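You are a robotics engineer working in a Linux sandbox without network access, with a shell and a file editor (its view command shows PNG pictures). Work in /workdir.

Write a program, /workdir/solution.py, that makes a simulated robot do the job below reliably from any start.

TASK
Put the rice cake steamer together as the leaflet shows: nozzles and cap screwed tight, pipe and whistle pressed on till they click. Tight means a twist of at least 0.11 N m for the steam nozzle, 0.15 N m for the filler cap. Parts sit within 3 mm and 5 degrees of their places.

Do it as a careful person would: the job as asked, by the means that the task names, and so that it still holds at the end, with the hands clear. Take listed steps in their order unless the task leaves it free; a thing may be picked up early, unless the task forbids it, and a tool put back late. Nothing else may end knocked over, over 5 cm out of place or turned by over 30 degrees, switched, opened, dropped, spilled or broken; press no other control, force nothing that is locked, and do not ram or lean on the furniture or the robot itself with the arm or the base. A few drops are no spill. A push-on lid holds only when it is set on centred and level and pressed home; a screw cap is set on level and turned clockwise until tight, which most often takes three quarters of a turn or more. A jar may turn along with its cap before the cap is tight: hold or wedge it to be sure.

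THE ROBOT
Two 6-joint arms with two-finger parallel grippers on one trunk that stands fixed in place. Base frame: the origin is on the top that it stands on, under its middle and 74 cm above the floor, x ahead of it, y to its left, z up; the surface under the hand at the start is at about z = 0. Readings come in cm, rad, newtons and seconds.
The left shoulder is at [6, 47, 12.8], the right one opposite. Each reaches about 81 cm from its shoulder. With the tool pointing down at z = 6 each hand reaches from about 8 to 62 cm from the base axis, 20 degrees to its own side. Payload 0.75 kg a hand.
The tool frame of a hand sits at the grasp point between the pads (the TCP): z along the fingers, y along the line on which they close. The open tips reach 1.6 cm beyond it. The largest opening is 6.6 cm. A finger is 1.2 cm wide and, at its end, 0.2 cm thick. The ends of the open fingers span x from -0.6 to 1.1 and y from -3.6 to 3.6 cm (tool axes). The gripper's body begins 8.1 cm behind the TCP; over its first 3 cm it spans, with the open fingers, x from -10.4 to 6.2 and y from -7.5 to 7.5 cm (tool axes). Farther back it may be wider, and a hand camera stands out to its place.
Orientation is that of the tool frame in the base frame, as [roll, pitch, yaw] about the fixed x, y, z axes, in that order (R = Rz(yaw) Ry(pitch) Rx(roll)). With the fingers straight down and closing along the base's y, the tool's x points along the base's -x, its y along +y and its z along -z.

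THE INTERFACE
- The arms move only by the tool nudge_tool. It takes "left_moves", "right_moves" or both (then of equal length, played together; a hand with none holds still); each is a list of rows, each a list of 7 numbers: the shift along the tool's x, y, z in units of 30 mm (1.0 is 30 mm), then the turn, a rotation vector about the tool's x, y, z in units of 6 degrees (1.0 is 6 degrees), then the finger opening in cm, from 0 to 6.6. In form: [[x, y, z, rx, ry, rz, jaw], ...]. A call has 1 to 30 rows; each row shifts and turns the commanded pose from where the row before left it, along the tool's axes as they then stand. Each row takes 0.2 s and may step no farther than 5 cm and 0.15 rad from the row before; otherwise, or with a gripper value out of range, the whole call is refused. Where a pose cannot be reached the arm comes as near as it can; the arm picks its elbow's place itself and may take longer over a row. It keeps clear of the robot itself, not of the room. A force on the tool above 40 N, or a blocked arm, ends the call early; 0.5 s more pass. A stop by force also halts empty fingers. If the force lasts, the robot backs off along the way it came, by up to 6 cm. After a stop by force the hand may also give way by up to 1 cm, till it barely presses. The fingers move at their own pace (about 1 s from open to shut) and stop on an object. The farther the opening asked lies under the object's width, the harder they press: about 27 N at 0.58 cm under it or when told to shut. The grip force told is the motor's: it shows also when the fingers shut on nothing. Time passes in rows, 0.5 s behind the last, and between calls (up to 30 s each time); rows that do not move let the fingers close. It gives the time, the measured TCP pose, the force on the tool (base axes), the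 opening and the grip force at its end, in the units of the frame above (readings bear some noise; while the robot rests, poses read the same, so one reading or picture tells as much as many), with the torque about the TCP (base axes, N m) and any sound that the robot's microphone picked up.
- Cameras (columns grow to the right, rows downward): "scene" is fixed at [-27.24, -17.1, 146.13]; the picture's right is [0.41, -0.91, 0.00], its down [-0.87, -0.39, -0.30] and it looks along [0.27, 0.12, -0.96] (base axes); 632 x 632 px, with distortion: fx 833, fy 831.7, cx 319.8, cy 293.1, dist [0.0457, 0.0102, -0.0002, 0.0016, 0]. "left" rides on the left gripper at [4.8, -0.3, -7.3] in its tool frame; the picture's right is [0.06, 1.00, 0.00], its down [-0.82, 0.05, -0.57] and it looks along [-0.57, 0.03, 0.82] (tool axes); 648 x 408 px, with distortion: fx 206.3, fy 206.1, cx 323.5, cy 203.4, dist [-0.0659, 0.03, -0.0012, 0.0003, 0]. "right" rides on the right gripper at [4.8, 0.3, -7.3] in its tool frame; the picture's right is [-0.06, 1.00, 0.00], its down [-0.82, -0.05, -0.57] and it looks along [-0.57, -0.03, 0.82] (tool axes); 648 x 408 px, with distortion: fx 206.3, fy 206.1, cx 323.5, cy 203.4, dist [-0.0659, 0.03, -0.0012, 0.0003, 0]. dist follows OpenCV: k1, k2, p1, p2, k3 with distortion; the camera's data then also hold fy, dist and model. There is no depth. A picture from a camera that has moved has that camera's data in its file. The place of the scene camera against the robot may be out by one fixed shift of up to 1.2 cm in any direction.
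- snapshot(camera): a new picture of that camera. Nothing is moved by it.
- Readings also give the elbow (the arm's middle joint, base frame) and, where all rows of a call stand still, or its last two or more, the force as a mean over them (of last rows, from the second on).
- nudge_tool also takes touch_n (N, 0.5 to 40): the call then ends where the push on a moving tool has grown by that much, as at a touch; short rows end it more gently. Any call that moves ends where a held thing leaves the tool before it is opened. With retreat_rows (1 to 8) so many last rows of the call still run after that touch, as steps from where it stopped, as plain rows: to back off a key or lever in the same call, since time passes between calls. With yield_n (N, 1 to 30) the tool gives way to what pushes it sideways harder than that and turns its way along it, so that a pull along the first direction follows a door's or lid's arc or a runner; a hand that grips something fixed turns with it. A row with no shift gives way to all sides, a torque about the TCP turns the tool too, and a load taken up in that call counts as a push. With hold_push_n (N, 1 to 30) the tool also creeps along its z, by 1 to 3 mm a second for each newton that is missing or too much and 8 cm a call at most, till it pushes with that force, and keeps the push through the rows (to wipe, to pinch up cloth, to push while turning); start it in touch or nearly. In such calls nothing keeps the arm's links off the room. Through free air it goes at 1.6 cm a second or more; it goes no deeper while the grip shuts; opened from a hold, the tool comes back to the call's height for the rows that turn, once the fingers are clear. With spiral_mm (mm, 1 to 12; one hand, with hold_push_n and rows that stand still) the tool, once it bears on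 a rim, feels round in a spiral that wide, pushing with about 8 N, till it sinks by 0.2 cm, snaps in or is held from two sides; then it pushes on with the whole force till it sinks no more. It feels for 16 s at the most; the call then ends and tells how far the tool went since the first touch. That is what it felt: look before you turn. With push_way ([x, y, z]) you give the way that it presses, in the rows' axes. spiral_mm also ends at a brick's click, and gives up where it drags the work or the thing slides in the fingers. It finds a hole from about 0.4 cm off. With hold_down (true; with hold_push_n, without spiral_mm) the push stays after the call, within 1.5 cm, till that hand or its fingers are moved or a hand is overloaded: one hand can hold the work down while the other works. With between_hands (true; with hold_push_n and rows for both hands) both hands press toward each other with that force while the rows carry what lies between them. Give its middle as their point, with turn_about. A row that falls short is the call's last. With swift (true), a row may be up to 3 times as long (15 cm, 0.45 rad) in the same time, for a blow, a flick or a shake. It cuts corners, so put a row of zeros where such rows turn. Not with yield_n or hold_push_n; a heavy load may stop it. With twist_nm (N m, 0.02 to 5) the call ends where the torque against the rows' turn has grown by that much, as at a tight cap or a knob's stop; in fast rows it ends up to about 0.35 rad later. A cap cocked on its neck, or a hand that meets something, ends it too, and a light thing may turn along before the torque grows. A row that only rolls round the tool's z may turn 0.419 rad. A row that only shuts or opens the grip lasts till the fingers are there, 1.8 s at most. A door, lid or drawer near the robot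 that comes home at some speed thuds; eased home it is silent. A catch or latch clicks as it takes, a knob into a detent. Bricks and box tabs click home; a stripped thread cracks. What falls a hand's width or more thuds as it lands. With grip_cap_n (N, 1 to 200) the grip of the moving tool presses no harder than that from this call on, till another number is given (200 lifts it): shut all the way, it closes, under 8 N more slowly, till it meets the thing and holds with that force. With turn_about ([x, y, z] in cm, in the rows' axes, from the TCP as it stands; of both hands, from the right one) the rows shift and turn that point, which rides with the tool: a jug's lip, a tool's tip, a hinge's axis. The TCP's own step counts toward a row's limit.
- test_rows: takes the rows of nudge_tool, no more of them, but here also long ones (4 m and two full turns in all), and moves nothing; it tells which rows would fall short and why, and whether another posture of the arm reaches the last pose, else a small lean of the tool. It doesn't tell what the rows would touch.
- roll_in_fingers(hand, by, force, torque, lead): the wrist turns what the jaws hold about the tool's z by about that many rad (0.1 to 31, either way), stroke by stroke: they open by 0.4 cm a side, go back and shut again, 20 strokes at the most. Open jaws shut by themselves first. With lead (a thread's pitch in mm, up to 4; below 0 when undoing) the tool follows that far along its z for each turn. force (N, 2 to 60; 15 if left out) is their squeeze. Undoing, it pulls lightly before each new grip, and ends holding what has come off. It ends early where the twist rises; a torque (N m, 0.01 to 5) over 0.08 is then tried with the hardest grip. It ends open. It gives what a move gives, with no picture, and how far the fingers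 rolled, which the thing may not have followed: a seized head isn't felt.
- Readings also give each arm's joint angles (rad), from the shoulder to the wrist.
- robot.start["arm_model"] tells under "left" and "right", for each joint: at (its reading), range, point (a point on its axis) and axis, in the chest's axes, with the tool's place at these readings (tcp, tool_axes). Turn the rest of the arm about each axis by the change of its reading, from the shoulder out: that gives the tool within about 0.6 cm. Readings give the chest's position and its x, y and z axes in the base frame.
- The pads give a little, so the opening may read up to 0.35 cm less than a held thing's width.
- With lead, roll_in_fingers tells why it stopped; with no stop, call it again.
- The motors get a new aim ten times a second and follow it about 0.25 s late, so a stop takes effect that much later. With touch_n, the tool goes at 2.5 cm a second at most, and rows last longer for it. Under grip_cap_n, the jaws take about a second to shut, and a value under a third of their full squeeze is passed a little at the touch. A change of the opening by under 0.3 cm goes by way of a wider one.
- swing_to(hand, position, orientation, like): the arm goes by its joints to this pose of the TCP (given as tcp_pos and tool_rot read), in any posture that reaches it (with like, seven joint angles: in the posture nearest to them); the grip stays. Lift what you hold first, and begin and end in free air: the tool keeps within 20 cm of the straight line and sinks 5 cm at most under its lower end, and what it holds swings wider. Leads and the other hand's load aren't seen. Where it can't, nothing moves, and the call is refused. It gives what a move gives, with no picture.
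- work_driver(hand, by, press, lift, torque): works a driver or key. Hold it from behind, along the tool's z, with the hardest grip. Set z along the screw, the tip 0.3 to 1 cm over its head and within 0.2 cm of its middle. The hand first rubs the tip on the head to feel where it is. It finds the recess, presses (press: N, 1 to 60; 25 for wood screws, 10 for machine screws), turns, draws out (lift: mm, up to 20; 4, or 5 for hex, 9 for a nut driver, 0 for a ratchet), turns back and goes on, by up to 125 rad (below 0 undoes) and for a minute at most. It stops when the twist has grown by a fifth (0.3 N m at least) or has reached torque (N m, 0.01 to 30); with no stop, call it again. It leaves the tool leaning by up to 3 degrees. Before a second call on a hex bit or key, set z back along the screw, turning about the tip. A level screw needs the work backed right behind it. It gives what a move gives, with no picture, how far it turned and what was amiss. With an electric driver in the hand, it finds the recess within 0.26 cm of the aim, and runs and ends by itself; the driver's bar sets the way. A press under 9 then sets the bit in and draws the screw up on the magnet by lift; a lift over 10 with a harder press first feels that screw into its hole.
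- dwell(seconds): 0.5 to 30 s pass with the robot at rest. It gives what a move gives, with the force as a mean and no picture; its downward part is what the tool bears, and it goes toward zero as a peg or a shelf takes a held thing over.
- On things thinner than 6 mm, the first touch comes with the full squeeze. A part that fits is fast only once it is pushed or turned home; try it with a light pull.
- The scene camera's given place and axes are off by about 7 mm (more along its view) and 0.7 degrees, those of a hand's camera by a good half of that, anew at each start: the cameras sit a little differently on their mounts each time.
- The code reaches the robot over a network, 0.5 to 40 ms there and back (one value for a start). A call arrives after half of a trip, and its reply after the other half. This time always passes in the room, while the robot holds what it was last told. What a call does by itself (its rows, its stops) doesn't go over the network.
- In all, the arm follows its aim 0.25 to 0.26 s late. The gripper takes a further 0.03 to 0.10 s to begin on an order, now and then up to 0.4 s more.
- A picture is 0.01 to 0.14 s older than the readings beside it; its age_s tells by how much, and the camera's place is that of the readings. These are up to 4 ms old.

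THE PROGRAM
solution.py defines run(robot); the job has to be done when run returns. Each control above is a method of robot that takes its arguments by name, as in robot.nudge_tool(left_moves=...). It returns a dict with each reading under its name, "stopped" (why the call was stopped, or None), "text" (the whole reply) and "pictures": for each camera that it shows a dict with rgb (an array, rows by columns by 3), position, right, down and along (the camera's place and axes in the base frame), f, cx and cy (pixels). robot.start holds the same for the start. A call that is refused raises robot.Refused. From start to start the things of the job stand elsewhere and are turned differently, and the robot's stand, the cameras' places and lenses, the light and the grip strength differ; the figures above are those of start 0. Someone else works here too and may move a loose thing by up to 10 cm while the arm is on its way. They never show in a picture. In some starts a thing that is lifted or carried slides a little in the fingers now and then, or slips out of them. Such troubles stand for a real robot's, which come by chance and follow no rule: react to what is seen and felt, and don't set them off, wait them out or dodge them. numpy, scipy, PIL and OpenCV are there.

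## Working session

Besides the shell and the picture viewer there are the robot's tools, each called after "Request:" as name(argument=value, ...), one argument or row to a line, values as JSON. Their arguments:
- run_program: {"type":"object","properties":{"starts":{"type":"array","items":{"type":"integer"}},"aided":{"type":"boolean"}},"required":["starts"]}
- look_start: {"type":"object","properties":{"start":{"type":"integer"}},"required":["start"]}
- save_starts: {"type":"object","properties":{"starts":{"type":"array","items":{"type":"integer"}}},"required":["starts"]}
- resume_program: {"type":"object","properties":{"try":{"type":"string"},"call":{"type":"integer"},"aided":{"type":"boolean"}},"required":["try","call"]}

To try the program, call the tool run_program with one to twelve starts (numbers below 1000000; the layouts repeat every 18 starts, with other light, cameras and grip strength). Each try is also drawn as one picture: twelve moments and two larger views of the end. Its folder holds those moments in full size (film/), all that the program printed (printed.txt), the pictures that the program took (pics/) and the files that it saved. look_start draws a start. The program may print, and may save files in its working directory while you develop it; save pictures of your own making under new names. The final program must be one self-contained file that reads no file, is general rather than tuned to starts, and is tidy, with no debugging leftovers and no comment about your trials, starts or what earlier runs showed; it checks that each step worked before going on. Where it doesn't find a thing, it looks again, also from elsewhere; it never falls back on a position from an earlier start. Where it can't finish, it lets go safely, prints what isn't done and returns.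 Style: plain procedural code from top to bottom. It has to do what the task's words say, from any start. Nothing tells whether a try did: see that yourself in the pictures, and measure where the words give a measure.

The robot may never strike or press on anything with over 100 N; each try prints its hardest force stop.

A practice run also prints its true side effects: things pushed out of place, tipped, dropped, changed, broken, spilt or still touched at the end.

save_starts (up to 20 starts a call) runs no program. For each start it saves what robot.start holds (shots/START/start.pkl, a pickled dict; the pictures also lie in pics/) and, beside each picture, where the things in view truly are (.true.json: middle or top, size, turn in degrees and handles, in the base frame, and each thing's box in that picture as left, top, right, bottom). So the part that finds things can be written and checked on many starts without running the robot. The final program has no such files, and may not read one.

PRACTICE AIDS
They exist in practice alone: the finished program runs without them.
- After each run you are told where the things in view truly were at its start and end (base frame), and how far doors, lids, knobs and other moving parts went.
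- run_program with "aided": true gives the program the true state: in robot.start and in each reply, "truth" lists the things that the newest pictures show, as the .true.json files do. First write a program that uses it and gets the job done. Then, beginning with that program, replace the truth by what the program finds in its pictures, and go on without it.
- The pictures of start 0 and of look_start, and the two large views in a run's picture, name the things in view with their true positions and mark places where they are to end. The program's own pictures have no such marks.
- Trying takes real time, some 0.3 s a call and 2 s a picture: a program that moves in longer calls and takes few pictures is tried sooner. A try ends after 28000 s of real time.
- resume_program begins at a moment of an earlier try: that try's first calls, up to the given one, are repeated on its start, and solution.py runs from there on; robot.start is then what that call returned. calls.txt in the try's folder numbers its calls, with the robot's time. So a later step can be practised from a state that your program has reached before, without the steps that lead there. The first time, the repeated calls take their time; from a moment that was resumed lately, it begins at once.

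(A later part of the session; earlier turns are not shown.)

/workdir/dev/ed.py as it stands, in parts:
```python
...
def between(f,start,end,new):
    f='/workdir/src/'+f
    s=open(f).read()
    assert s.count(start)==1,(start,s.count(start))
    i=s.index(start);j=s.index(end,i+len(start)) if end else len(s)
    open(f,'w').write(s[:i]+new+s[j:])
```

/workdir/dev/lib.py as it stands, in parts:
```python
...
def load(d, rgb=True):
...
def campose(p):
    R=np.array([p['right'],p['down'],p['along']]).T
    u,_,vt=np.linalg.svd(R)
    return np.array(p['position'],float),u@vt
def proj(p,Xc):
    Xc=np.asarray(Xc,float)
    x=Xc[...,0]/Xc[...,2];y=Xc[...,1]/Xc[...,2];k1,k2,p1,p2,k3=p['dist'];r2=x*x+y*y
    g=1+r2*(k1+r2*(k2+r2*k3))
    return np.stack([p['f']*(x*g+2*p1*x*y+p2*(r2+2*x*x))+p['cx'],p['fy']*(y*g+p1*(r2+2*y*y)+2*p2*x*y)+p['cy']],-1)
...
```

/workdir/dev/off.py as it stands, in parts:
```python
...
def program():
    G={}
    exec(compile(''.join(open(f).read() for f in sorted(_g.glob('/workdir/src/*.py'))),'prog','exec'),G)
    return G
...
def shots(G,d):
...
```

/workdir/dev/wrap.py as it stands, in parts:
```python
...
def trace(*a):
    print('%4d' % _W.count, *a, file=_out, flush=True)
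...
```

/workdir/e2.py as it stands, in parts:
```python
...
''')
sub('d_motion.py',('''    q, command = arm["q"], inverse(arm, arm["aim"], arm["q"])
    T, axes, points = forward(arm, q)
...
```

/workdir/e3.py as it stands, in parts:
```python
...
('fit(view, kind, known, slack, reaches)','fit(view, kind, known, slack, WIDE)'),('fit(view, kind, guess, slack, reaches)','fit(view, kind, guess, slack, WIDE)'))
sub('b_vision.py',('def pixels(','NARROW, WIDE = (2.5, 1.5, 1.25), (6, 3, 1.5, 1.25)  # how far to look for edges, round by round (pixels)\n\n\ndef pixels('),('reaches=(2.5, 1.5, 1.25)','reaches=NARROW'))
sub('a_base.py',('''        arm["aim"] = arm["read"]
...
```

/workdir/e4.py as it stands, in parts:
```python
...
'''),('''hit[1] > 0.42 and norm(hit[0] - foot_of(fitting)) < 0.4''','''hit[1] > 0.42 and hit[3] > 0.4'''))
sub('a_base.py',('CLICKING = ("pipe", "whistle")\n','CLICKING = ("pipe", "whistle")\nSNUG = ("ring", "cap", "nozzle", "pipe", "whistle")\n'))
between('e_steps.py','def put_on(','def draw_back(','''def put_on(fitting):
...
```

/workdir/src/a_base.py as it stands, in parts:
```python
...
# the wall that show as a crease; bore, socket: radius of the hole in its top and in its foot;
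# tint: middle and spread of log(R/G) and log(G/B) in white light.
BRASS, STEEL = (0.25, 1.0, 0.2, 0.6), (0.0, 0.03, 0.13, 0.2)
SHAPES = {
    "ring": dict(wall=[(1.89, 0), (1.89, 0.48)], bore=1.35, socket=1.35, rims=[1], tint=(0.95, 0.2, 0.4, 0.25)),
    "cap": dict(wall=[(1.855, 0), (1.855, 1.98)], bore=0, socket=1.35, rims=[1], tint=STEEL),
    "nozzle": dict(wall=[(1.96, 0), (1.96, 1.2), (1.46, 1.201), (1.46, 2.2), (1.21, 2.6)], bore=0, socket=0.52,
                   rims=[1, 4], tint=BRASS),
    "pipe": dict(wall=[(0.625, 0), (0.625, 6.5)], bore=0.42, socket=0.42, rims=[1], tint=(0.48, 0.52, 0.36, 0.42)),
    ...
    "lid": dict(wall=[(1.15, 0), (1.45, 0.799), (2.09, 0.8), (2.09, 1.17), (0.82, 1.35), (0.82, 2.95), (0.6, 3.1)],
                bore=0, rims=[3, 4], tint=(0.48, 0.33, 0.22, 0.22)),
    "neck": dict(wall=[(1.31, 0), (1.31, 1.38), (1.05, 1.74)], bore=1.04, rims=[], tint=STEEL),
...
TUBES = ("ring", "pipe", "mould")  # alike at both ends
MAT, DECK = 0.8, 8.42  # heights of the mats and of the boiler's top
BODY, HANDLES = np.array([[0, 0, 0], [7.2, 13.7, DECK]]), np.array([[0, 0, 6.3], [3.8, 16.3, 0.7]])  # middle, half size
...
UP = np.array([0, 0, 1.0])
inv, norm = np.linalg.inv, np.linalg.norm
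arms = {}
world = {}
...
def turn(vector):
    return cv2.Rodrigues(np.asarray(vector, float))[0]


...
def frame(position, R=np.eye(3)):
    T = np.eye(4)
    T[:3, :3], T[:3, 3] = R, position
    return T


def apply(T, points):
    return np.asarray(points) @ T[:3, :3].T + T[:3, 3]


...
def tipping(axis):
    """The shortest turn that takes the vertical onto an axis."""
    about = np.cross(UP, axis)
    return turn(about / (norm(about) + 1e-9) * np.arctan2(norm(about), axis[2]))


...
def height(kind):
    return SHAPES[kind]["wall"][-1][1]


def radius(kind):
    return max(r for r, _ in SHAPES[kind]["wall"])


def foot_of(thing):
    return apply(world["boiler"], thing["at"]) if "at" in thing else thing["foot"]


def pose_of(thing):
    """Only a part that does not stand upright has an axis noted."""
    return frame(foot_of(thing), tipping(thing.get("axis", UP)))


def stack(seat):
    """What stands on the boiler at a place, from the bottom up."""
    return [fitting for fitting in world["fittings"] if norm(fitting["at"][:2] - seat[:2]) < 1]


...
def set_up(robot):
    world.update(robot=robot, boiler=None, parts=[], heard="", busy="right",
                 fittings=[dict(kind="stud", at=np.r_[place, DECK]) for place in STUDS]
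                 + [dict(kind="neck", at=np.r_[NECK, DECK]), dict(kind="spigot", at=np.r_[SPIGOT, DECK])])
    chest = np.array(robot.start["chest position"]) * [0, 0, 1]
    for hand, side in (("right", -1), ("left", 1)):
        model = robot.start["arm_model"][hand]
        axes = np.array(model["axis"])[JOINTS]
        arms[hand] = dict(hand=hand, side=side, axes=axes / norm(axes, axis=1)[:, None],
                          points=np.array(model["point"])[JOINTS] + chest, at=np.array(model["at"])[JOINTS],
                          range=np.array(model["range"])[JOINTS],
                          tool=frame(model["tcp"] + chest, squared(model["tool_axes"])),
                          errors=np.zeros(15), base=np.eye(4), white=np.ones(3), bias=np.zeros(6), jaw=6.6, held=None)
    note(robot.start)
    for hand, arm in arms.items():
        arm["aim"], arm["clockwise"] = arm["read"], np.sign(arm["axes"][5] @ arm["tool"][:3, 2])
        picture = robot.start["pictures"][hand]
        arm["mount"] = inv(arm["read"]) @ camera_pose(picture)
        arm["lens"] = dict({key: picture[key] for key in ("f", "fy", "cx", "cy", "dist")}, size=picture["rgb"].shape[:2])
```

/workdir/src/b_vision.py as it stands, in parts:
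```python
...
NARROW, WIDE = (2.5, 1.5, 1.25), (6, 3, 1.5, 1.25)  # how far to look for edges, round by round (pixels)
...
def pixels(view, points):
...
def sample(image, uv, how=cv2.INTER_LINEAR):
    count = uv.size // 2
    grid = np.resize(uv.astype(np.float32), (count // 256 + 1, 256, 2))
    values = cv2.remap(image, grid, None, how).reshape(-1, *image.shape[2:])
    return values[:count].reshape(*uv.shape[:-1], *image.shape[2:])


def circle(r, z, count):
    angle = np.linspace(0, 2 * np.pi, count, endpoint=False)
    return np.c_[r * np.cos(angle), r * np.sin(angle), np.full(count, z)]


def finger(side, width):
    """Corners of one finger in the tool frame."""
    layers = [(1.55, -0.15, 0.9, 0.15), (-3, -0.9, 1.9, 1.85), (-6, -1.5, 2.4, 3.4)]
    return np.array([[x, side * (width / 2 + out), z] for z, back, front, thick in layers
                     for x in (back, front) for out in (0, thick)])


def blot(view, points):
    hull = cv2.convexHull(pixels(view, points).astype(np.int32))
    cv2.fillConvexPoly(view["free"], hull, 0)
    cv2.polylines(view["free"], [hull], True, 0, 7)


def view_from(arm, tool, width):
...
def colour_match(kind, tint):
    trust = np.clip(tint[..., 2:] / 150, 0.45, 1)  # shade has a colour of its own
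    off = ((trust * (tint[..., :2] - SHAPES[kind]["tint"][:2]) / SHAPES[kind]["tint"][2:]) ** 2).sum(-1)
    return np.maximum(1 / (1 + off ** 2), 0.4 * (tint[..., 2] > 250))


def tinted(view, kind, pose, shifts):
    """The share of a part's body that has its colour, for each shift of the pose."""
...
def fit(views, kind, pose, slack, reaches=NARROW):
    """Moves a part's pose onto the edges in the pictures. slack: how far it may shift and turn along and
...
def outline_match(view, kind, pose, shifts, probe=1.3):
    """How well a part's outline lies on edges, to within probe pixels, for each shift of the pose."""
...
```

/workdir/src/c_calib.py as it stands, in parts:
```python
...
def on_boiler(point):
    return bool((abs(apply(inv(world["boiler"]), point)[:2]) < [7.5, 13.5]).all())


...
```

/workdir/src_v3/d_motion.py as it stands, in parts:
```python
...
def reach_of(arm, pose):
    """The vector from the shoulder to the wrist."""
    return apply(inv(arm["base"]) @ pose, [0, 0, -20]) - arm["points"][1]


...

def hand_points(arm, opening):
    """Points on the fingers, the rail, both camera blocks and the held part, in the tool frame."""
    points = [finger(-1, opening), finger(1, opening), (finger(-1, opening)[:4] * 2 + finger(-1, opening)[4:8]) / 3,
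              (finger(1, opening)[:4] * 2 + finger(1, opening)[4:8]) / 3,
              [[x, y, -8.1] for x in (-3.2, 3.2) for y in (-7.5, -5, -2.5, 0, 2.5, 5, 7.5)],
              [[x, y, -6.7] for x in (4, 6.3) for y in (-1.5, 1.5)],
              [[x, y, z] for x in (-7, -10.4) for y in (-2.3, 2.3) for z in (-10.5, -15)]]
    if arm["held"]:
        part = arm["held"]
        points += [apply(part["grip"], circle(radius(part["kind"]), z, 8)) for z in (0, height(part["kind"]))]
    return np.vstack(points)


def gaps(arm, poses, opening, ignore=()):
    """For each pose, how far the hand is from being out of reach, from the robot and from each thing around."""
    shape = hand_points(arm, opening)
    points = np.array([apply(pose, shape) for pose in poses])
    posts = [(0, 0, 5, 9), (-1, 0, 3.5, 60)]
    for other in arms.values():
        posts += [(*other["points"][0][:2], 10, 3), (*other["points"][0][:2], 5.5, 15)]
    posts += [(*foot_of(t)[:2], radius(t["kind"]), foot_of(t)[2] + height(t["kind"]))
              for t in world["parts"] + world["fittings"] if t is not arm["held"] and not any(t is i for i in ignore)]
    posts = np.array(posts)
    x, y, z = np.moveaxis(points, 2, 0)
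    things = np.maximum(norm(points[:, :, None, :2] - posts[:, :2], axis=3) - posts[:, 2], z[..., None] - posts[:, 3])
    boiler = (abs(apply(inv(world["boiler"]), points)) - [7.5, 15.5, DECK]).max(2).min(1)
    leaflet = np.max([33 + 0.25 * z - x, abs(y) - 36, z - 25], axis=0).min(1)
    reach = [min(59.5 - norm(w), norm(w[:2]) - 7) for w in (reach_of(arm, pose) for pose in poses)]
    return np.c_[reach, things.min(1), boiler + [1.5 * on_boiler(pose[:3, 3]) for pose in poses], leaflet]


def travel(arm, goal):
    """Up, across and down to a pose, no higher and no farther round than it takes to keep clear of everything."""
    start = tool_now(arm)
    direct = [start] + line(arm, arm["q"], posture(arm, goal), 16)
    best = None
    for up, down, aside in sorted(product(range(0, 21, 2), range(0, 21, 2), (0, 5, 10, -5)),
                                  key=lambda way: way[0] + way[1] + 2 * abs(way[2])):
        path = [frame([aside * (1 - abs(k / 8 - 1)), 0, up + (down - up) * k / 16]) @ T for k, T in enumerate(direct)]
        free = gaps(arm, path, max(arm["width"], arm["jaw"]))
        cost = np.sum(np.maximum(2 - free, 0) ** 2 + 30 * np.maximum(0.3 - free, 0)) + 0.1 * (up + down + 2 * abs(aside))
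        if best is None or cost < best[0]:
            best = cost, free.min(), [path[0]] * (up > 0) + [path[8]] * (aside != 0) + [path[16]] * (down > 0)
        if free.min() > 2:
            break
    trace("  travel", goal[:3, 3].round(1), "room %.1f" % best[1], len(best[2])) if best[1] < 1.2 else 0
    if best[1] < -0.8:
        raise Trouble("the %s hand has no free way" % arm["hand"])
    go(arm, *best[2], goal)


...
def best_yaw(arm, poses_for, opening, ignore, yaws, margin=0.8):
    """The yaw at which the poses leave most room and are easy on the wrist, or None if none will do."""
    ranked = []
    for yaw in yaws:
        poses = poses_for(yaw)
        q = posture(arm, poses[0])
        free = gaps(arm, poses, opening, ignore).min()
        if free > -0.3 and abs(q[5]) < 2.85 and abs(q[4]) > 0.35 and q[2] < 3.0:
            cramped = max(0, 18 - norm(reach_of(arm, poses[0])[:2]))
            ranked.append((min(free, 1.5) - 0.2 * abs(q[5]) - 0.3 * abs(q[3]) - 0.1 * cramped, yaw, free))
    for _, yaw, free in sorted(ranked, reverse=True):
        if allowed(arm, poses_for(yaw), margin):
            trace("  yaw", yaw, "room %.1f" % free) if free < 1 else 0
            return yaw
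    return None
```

```bash
cd /workdir && ls shots | head -30; cat > t65.py <<'EOF'
from dev.lib import *
ims=[]
for s in range(18):
    st=pickle.load(open(f'/workdir/shots/{s}/start.pkl','rb'));p=st['pictures']['scene']
    x,y=np.mgrid[65:-15:-.35,70:-70:-.35];P=np.dstack([x,y,0*x]);c,R=campose(p)
    uv=proj(p,(P-c)@R).astype(np.float32);im=cv2.remap(p['rgb'][:,:,::-1].copy(),uv,None,1)
    def px(x,y): return int((70-y)/.35),int((65-x)/.35)
    cv2.rectangle(im,px(33,36),px(64,-36),(255,0,255),1);cv2.rectangle(im,px(-9,52),px(52,-52),(0,255,0),1);cv2.putText(im,str(s),(3,14),0,.5,(255,0,255),1);ims.append(im)
ims+=[0*ims[0]]*2
cv2.imwrite('v/a.png',np.vstack([np.hstack(ims[i:i+4]) for i in range(0,20,4)]))
EOF
python3 t65.py
```

```text
0
1
10
11
12
13
14
15
16
17
2
3
4
5
6
7
8
9
```

View /workdir/v/a.png

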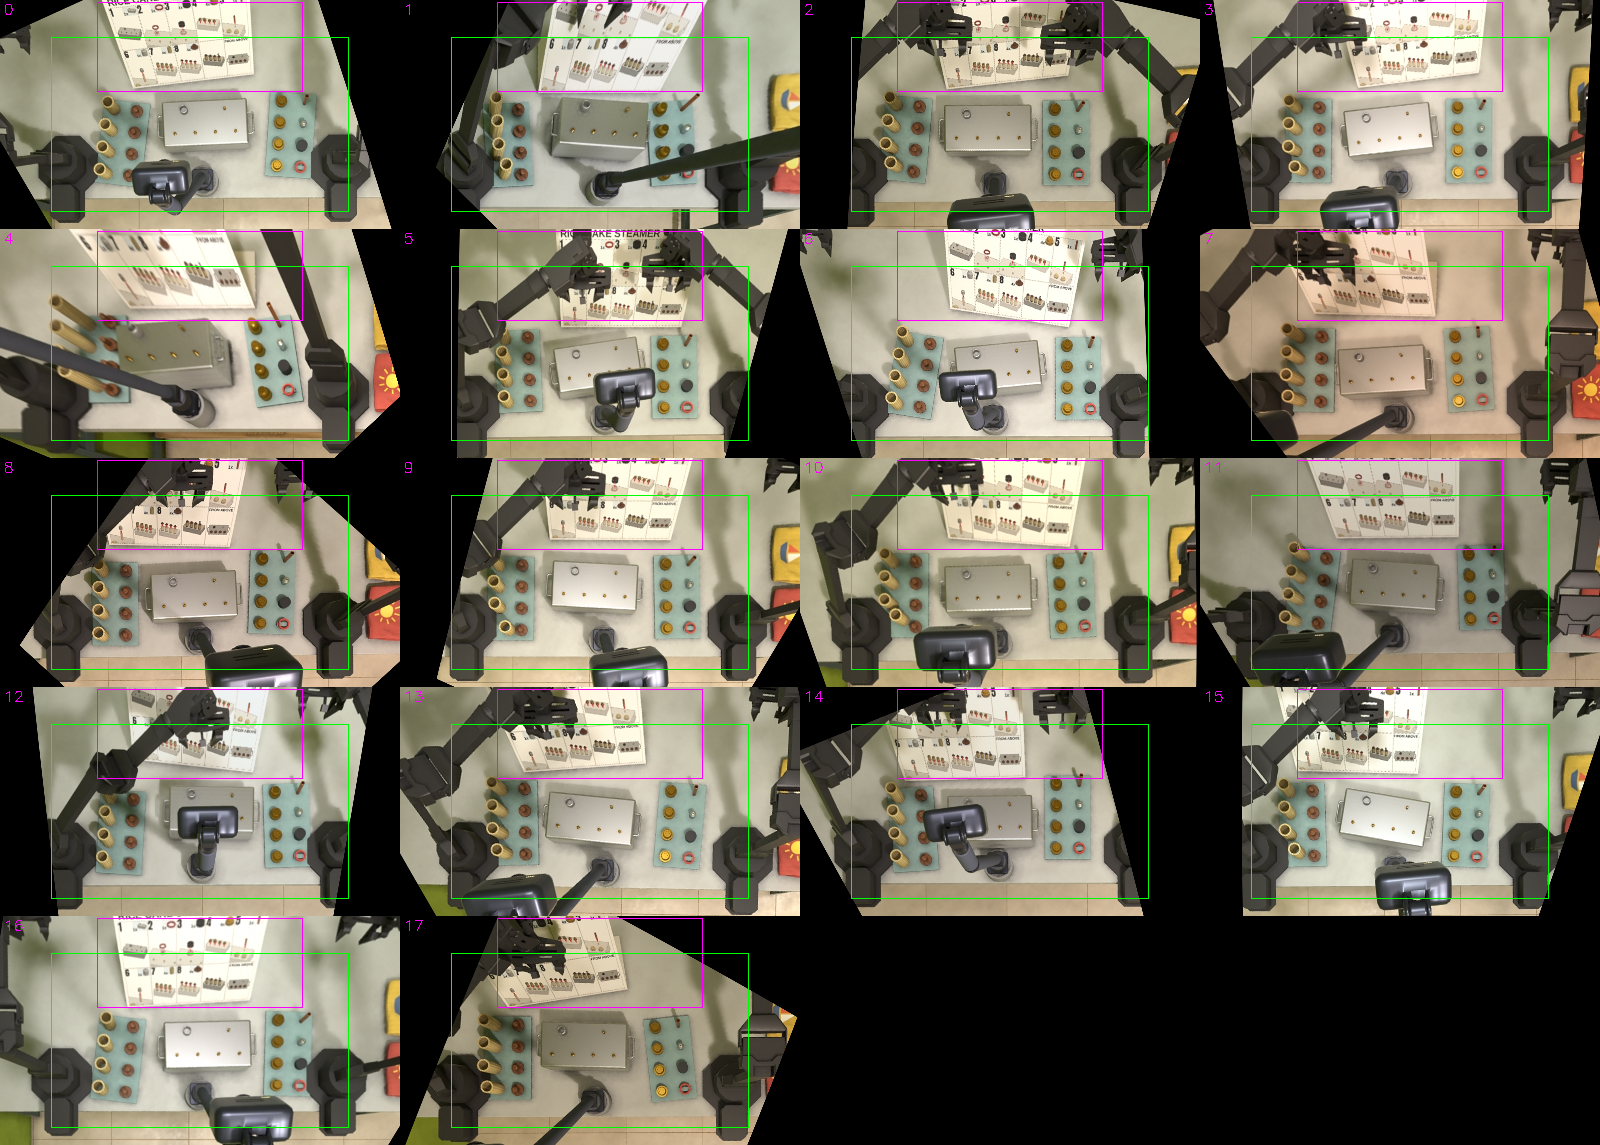

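```bash
cd /workdir && python3 - <<'EOF'
from dev.ed import *
sub('a_base.py',
('''bore=0, rims=[3, 4], tint=(0.48, 0.33, 0.22, 0.22)),''','''bore=0, rims=[3, 4], tint=(0.48, 0.33, 0.22, 0.22), lies=127),'''),
('''rims=[1, 4], tint=BRASS)''','''rims=[1, 4], tint=BRASS, lies=105)'''),
('''# tint: middle and spread of log(R/G) and log(G/B) in white light.''','''# tint: middle and spread of log(R/G) and log(G/B) in white light; lies: its tilt on its side, if not 90.'''),
('world.update(robot=robot, boiler=None, parts=[], heard','world.update(robot=robot, boiler=None, parts=[], tried=[], heard'),
('''def stack(seat):''','''def middle_of(thing):
    return apply(pose_of(thing), UP * height(thing["kind"]) / 2)


def stack(seat):'''))
between('b_vision.py','def finger(side','def blot','''def finger(side, width):
    """Points on the edges of one finger in the tool frame."""
    tip, waist, root = (1.55, -0.15, 0.9, 0.15), (-3, -0.9, 1.9, 1.85), (-6, -1.5, 2.4, 3.4)
    layers = np.r_[np.linspace(tip, waist, 4), np.linspace(waist, root, 3)[1:]]
    return np.array([[x, side * (width / 2 + out), z] for z, back, front, thick in layers
                     for x in (back, front) for out in (0, thick)])


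def hull(kind, pose):
    return apply(pose, np.vstack([circle(radius(kind), z, 8) for z in (0, height(kind))]))


''')
between('d_motion.py','def hand_points','def travel','''def hand_points(arm, opening):
    """Points on the fingers, the rail, both camera blocks, the wrist and the held part, in the tool frame."""
    points = [finger(-1, opening), finger(1, opening), circle(3.5, -14, 6),
              [[x, y, -8.1] for x in (-3.2, 3.2) for y in (-7.5, -5, -2.5, 0, 2.5, 5, 7.5)],
              [[x, y, -6.7] for x in (4, 6.3) for y in (-1.5, 1.5)],
              [[x, y, z] for x in (-7, -10.4) for y in (-2.3, 2.3) for z in (-10.5, -15)]]
    if arm["held"]:
        points.append(hull(arm["held"]["kind"], arm["held"]["grip"]))
    return np.vstack(points)


def room_at(points, ignore=(), lift=0):
    """How far points are from the robot's stand, from each thing, from the boiler (if they were higher by lift)
    and from where the leaflet may stand."""
    posts = [(0, 0, 5, 9), (-1, 0, 3.5, 60)]
    posts += [(*arm["points"][0][:2], *size) for arm in arms.values() for size in ((10, 3), (5.5, 15))]
    for thing in world["parts"] + world["fittings"]:
        if not any(thing is other for other in ignore):
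            axis, r = thing.get("axis", UP), radius(thing["kind"])
            for share in (0, 0.5, 1) if "axis" in thing else (1,):
                x, y, z = foot_of(thing) + share * height(thing["kind"]) * axis
                posts.append((x, y, r, z + r * norm(axis[:2])))
    posts = np.array(posts)
    x, y, z = np.moveaxis(points, -1, 0)
    things = np.maximum(norm(points[..., None, :2] - posts[:, :2], axis=-1) - posts[:, 2], z[..., None] - posts[:, 3])
    local = apply(inv(world["boiler"]), points) + np.multiply.outer(lift, UP)
    boiler = np.minimum(*((abs(local - middle) - half).max(-1) for middle, half in (BODY, HANDLES)))
    front = np.clip(max([0] + [middle_of(part)[0] + 4 for part in world["parts"] if "axis" in part]), 33, 38)
    leaflet = np.max([front + 0.25 * z - x, abs(y) - 36, z - 25], axis=0)
    return np.concatenate([things, boiler[..., None], leaflet[..., None]], -1)


def gaps(arm, poses, opening, ignore=()):
    """For each pose, how far the hand is from being out of reach, from the table and from all that stands about.
    The fingertips and what they hold may come down onto the table and the boiler."""
    shape = hand_points(arm, opening)
    points, low = np.array([apply(pose, shape) for pose in poses]), shape[:, 2] > -2
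    lift = 1.5 * np.outer([on_boiler(pose[:3, 3]) for pose in poses], low)
    reach = [min(59.5 - norm(w), norm(w[:2]) - 7) for w in (reach_of(arm, pose) for pose in poses)]
    return np.c_[reach, (points[..., 2] + 3.5 * low - 2 * MAT).min(1), room_at(points, [arm["held"], *ignore], lift).min(1)]


''')
sub('d_motion.py',('abs(q[4]) > 0.35 and','q[4] > 0.35 and'))
open('/workdir/src/c_hunt.py','w').write('''

# ---------------------------------------------------------------- making out a part that lies anyhow

def seen_from(view, points):
    """Whether points lie in the free part of a picture, near enough and not behind the boiler."""
    eye, ends = (apply(inv(world["boiler"]), p) for p in (view["eye"][:3, 3], points))
    crossings = (np.array([-BODY[1], BODY[1]]) - eye) / (ends - eye + 1e-9)[..., None, :]
    enters, leaves = crossings.min(-2).max(-1), crossings.max(-2).min(-1)
    return ((sample(view["free"], pixels(view, points), cv2.INTER_NEAREST) > 0) & (norm(ends - eye, axis=-1) < 42)
            & ((enters > leaves) | (enters > 1) | (leaves < 0)))


def masked(view, things, beyond=np.inf):
    """A picture with those of the things blotted out that are nearer than beyond."""
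    view = dict(view, free=view["free"].copy())
    for thing in things:
        points = hull(thing["kind"], pose_of(thing))
        if apply(view["to_camera"], points)[:, 2].min() > 2 and norm(middle_of(thing) - view["eye"][:3, 3]) < beyond:
            blot(view, points)
    return view


def suspects(views, kind):
    """Places where the pictures agree on something of a part's colour and size, the likeliest first."""
    cells = np.moveaxis(np.mgrid[-5:54, -56:57, 0.5:14], 0, -1)
    votes, voters = np.zeros((2, *cells.shape[:3]))
    for view in views:
        likely = colour_match(kind, view["tint"])
        if SHAPES[kind]["tint"] == STEEL:  # grey says little, but the part stands out from what it lies on
            grey = np.log(view["tint"][..., 2] + 10).astype(np.float32)
            likely = likely * np.minimum(2.5 * abs(grey - cv2.blur(grey, (41, 41))), 1)
        sees = seen_from(masked(view, world["parts"] + world["fittings"]), cells)
        votes += sees * sample(cv2.blur(likely, (5, 5)), pixels(view, cells))
        voters += sees
    size = max(height(kind) / 4, radius(kind) / 2)
    near, around = (gaussian_filter(votes / (voters + 1), sigma, mode="constant") for sigma in (size, 2.5 * size))
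    score = near - around
    peaks = (score == maximum_filter(score, 3)) & (score > 0.1 * score.max())
    places = cells[peaks][np.argsort(-score[peaks])]
    room = room_at(places)
    return places[(room[:, :-1].min(1) > 0) & (room[:, -1] > -3)]


def attitudes(kind):
    """Directions in which the axis of a part at rest may point: up, leaning, or on its side."""
    lies, step = SHAPES[kind].get("lies", 90), 40 / height(kind) ** 0.6 if height(kind) > 3.5 else 18
    tilts = [0, 12, 24, 36, lies - 13, lies] + [lies + 13] * (kind not in TUBES)
    return [turn([0, 0, yaw]) @ turn([0, tilt, 0]) @ UP for tilt in np.radians(tilts)
            for yaw in np.linspace(0, 2 * np.pi, 1 + int(360 * np.sin(tilt) / step), endpoint=False)]


def examine(views, kind, middle):
    """The part that best explains the pictures about a place, with the quality of its fit."""
    others = [thing for thing in world["parts"] + world["fittings"] if norm(middle_of(thing) - middle) > 0.1]
    views = [masked(view, others, norm(view["eye"][:3, 3] - middle)) for view in views]
    views = sorted((view for view in views if seen_from(view, middle[None])[0]),
                   key=lambda view: norm(view["eye"][:3, 3] - middle))[:5]
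    shifts, guesses = np.array(list(product(np.arange(-1.5, 1.6, 0.5), repeat=3))), []
    for axis in attitudes(kind) if len(views) > 1 else []:
        pose = frame(middle - axis * height(kind) / 2, tipping(axis))
        colour = np.mean([tinted(view, kind, pose, shifts) for view in views], axis=0)
        best = np.argsort(-colour)[:len(shifts) if SHAPES[kind]["tint"] == STEEL else 60]
        if colour.max() > 0.3:
            merit = colour[best] * sum(outline_match(view, kind, pose, shifts[best], 3) for view in views[:3])
            guesses.append((merit.max() + (axis[2] == 1), frame(shifts[best[merit.argmax()]]) @ pose))
    part = dict(kind=kind, foot=middle, quality=0)
    for _, guess in sorted(guesses, key=lambda guess: -guess[0])[:14]:
        tips = 0.2 * (guess[2, 2] < 1)
        pose, quality, free = fit(views, kind, guess, np.array([0.5, 0.5, 0.5, tips, tips, 0]), (6, 4) + WIDE[1:])
        foot, axis = pose[:3, 3], pose[:3, 2]
        if axis[2] > 0.995:
            foot[2] = next((level for level in levels(kind) if abs(level - foot[2]) < 0.25), foot[2])
        quality -= 0.02 * (axis[2] <= 0.995)
        if quality > part["quality"] and free > 0.4 and tinted(views[0], kind, pose, np.zeros((1, 3)))[0] > 0.3:
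            part = dict(kind=kind, foot=foot, quality=quality, **({} if axis[2] > 0.995 else dict(axis=axis)))
    return part


def levels(kind):
    """The heights at which a loose part may stand; the ring starts out on a rib."""
    return [MAT, 0, DECK] + [2 * MAT] * (kind == "ring")
''')
EOF
cat > t64.py <<'EOF'
# offline test of the search on a drop run
from dev.off import *
import pickle,time
G=program()
for d in sys.argv[2:]:
  marks={l.split()[-1]:int(l.split()[0]) for l in open('runs/%s/trace.txt'%d) if '== mark' in l}
  V=[(n,arm['hand'],v) for n,arm,v in shots(G,d) if n>marks['b']]
  truth={}
  for n,h,v in V:
    for t in things(v['truth']): truth[t['name'],tuple(np.round(np.array(t['centre'])/1.5))]=t
  truth=list(truth.values());W=G['world']
  for hand in('left','right'):
    views=[v for n,h,v in V if h==hand]
    for part in [p for p in W['parts'] if p['kind'] in G['STOCK'][hand]]:
        hits=[h for h in (G['locate'](v,part['kind'],part['foot'],.6) for v in views[:5]) if h]
        if sum(h.quality**3 for h in hits)>.2: part['foot']=max(hits,key=lambda h:h.quality).foot
        else: G['forget'](part)
  for hand in('left','right'):
    views=[v for n,h,v in V if h==hand]
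    for kind,count in G['missing'](hand).items():
        t0=time.time();S=G['suspects'](views,kind);res=[]
        for i,m in enumerate(S[:int(sys.argv[1])]):
            if G['room_at'](m[None])[:,:-1].min()<0 or kind not in G['missing'](hand): continue
            p=G['examine'](views,kind,m);q=p['quality']
            if q>.42:
                c=G['middle_of'](p);T=[t for t in truth if t['name'].split()[-1]==kind and np.linalg.norm(c-t['centre'])<2.6]
                res.append('%d:q%.2f %s %.0f/%s'%(i,q,c.round(1),np.degrees(np.arccos(p.get('axis',[0,0,1])[2])),T[0]['tilt'] if T else 'FALSE'))
                if q>.56: W['parts'].append(p)
        print(d[-1],kind,count,'left',G['missing'](hand).get(kind,0),'t%.0f'%(time.time()-t0),' | '.join(res),flush=True)
EOF
(OMP_NUM_THREADS=1 timeout 570 python3 t64.py 10 034_start{0,1,2,3} > v/o0.txt 2>&1 &) ; OMP_NUM_THREADS=1 timeout 570 python3 t64.py 10 034_start{4,5,6,7} > v/o1.txt 2>&1; sleep 3; cat v/o0.txt v/o1.txt | cut -c1-260
```

```text
0 mould 2 left 0 t3 0:q0.61 [21.1 21.9  2.7] 90/89 | 1:q0.75 [15.3 12.  11.9] 0/0
0 lid 2 left 0 t3 0:q0.66 [25.2 23.7  2.4] 0/0 | 1:q0.71 [11.9 28.5  2.4] 0/0
0 nozzle 1 left 0 t2 0:q0.71 [ 25.8 -27.5   2.1] 0/0
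0 ring 1 left 0 t2 1:q0.82 [  7.9 -27.7   1.6] 20/20
0 cap 1 left 0 t8 9:q0.61 [ 12.8 -33.    1.8] 0/0
0 whistle 1 left 1 t5 
0 pipe 1 left 0 t2 1:q0.72 [ 28.3 -21.8   1.4] 90/90
1 mould 3 left 0 t4 0:q0.76 [24.1 19.2  3.5] 0/0 | 1:q0.79 [11.7 35.4  4.3] 0/0 | 2:q0.81 [18.9 36.3  4.3] 0/0
1 lid 2 left 0 t3 0:q0.61 [19.6 19.7  1.6] 0/0 | 1:q0.71 [16.4  9.8 10. ] 0/0
1 nozzle 2 left 0 t3 0:q0.70 [ 19.6 -20.4   2.1] 0/0 | 1:q0.68 [19.6 -0.2  9.7] 0/0
1 ring 1 left 0 t2 0:q0.74 [  8.5 -20.5   1.8] 21/21
1 cap 1 left 0 t2 0:q0.65 [ 16.5 -17.1   2.6] 90/90
2 mould 2 left 0 t4 0:q0.58 [ 7.6 19.8  2. ] 90/90 | 1:q0.64 [13.5 23.4  2.8] 89/89
2 lid 3 left 0 t5 0:q0.68 [20.9 27.1  2.4] 0/0 | 1:q0.66 [18.8  3.1 10. ] 0/0 | 2:q0.66 [ 9.9 28.4  2.4] 0/0
2 nozzle 1 left 0 t2 0:q0.70 [ 23.4 -14.5   1.3] 0/0
2 ring 1 left 0 t2 0:q0.82 [  4.3 -28.6   1.8] 0/0
2 cap 1 left 0 t2 0:q0.58 [ 15.1 -13.9   1. ] 0/0
2 whistle 1 left 0 t4 1:q0.64 [ 18.8 -29.4   2.2] 0/FALSE
2 pipe 1 left 1 t7 5:q0.43 [ 17.9 -12.7   5.9] 84/FALSE
3 mould 3 left 0 t5 0:q0.76 [26.2 33.   4.3] 0/0 | 1:q0.75 [14.  21.8  4. ] 21/159 | 2:q0.75 [11.7 35.3  4.3] 0/0
3 lid 1 left 0 t2 0:q0.67 [32.6 17.9  1.6] 0/0
3 nozzle 3 left 0 t4 0:q0.73 [ 12.7 -21.1   2.1] 0/0 | 1:q0.64 [17.8  0.8  9.7] 0/0 | 2:q0.70 [ 20.1 -21.5   2.1] 0/0
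3 ring 1 left 0 t2 1:q0.77 [  4.8 -28.7   1.8] 0/0
3 whistle 1 left 1 t6 
3 pipe 1 left 0 t7 8:q0.70 [ 27. -30.   4.] 0/0
4 mould 4 left 0 t6 0:q0.70 [28.8 34.2  4.3] 0/0 | 1:q0.68 [ 9.2 33.3  4.3] 0/0 | 2:q0.72 [22.  35.8  4.3] 0/0 | 3:q0.68 [14.9 35.5  4.3] 0/0
4 lid 2 left 0 t3 0:q0.65 [29.5 27.7  2.4] 0/0 | 1:q0.70 [16.3  6.6 10. ] 0/0
4 nozzle 2 left 0 t3 0:q0.69 [ 19.1 -16.5   1.8] 20/19 | 1:q0.63 [22.2 -9.8  9.7] 0/0
4 ring 1 left 0 t2 0:q0.83 [  7.4 -28.7   1.4] 15/16
4 cap 1 left 0 t2 0:q0.58 [ 14.8 -25.7   1.8] 0/0
4 whistle 1 left 1 t9 3:q0.53 [  1.5 -44.8   6.9] 97/FALSE | 6:q0.46 [  1.9 -44.3   7.3] 97/FALSE
4 pipe 1 left 0 t5 5:q0.68 [ 26.6 -20.6   4. ] 0/0
5 mould 3 left 0 t4 0:q0.72 [29.6 35.7  4.3] 0/0 | 1:q0.66 [19.5 26.8  2.8] 90/90 | 2:q0.78 [15.  34.5  4.3] 0/0
5 lid 2 left 0 t3 0:q0.70 [23.7 26.9  2.4] 0/0 | 1:q0.66 [27.4 20.8  1.6] 0/0
5 nozzle 2 left 0 t3 0:q0.72 [ 25.7 -14.5   1.3] 0/0 | 1:q0.74 [ 20.6 -20.9   2.1] 0/0
5 ring 1 left 0 t2 0:q0.73 [ 10.2 -15.7   0.8] 16/15
5 whistle 1 left 0 t5 3:q0.70 [ 20.7 -28.9   2.2] 0/FALSE
5 pipe 1 left 0 t8 8:q0.74 [ 28.1 -28.9   4. ] 0/0
6 mould 2 left 0 t3 0:q0.79 [27.8 30.2  4.3] 0/0 | 1:q0.68 [12.2 17.3  2. ] 90/90
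6 lid 2 left 0 t3 0:q0.68 [16.8 10.8 10. ] 0/0 | 1:q0.71 [20.4  4.9 11.8] 0/0
6 nozzle 2 left 1 t9 0:q0.68 [17.3 -3.8  9.7] 0/0 | 1:q0.48 [ 30.5 -55.1  10.5] 46/FALSE
6 ring 1 left 0 t5 4:q0.83 [ 10.2 -19.4   0.2] 0/180
6 cap 1 left 0 t8 6:q0.46 [ 1.6 -1.7 10. ] 36/FALSE | 8:q0.71 [ 11.8 -33.4   1.8] 0/0
6 whistle 1 left 1 t9 
6 pipe 1 left 0 t3 2:q0.77 [ 25.3 -22.    1.3] 89/90
7 mould 4 left 0 t6 0:q0.56 [25.5 15.4  2. ] 90/90 | 1:q0.78 [21.8 34.5  4.3] 0/0 | 2:q0.69 [ 7.5 33.9  4.3] 0/0 | 3:q0.74 [14.5 34.5  4.3] 0/0
7 lid 2 left 1 t8 0:q0.63 [22.   5.7 10.5] 51/127 | 1:q0.56 [17.   9.   9.8] 129/127
7 nozzle 2 left 0 t3 0:q0.65 [ 28.4 -19.7   2.1] 0/0 | 1:q0.72 [14.   1.7 10.3] 16/16
7 ring 1 left 0 t2 1:q0.84 [  6.7 -28.7   1.8] 0/0
7 cap 1 left 0 t3 2:q0.49 [ 13.1 -53.3  -0.7] 96/FALSE | 3:q0.68 [ 11.3 -29.1   1.8] 0/0
7 whistle 1 left 1 t11 2:q0.42 [ 11.3 -54.4   0.1] 97/FALSE | 4:q0.43 [  2.6 -40.7  13.7] 105/FALSE
7 pipe 1 left 1 t7 
```

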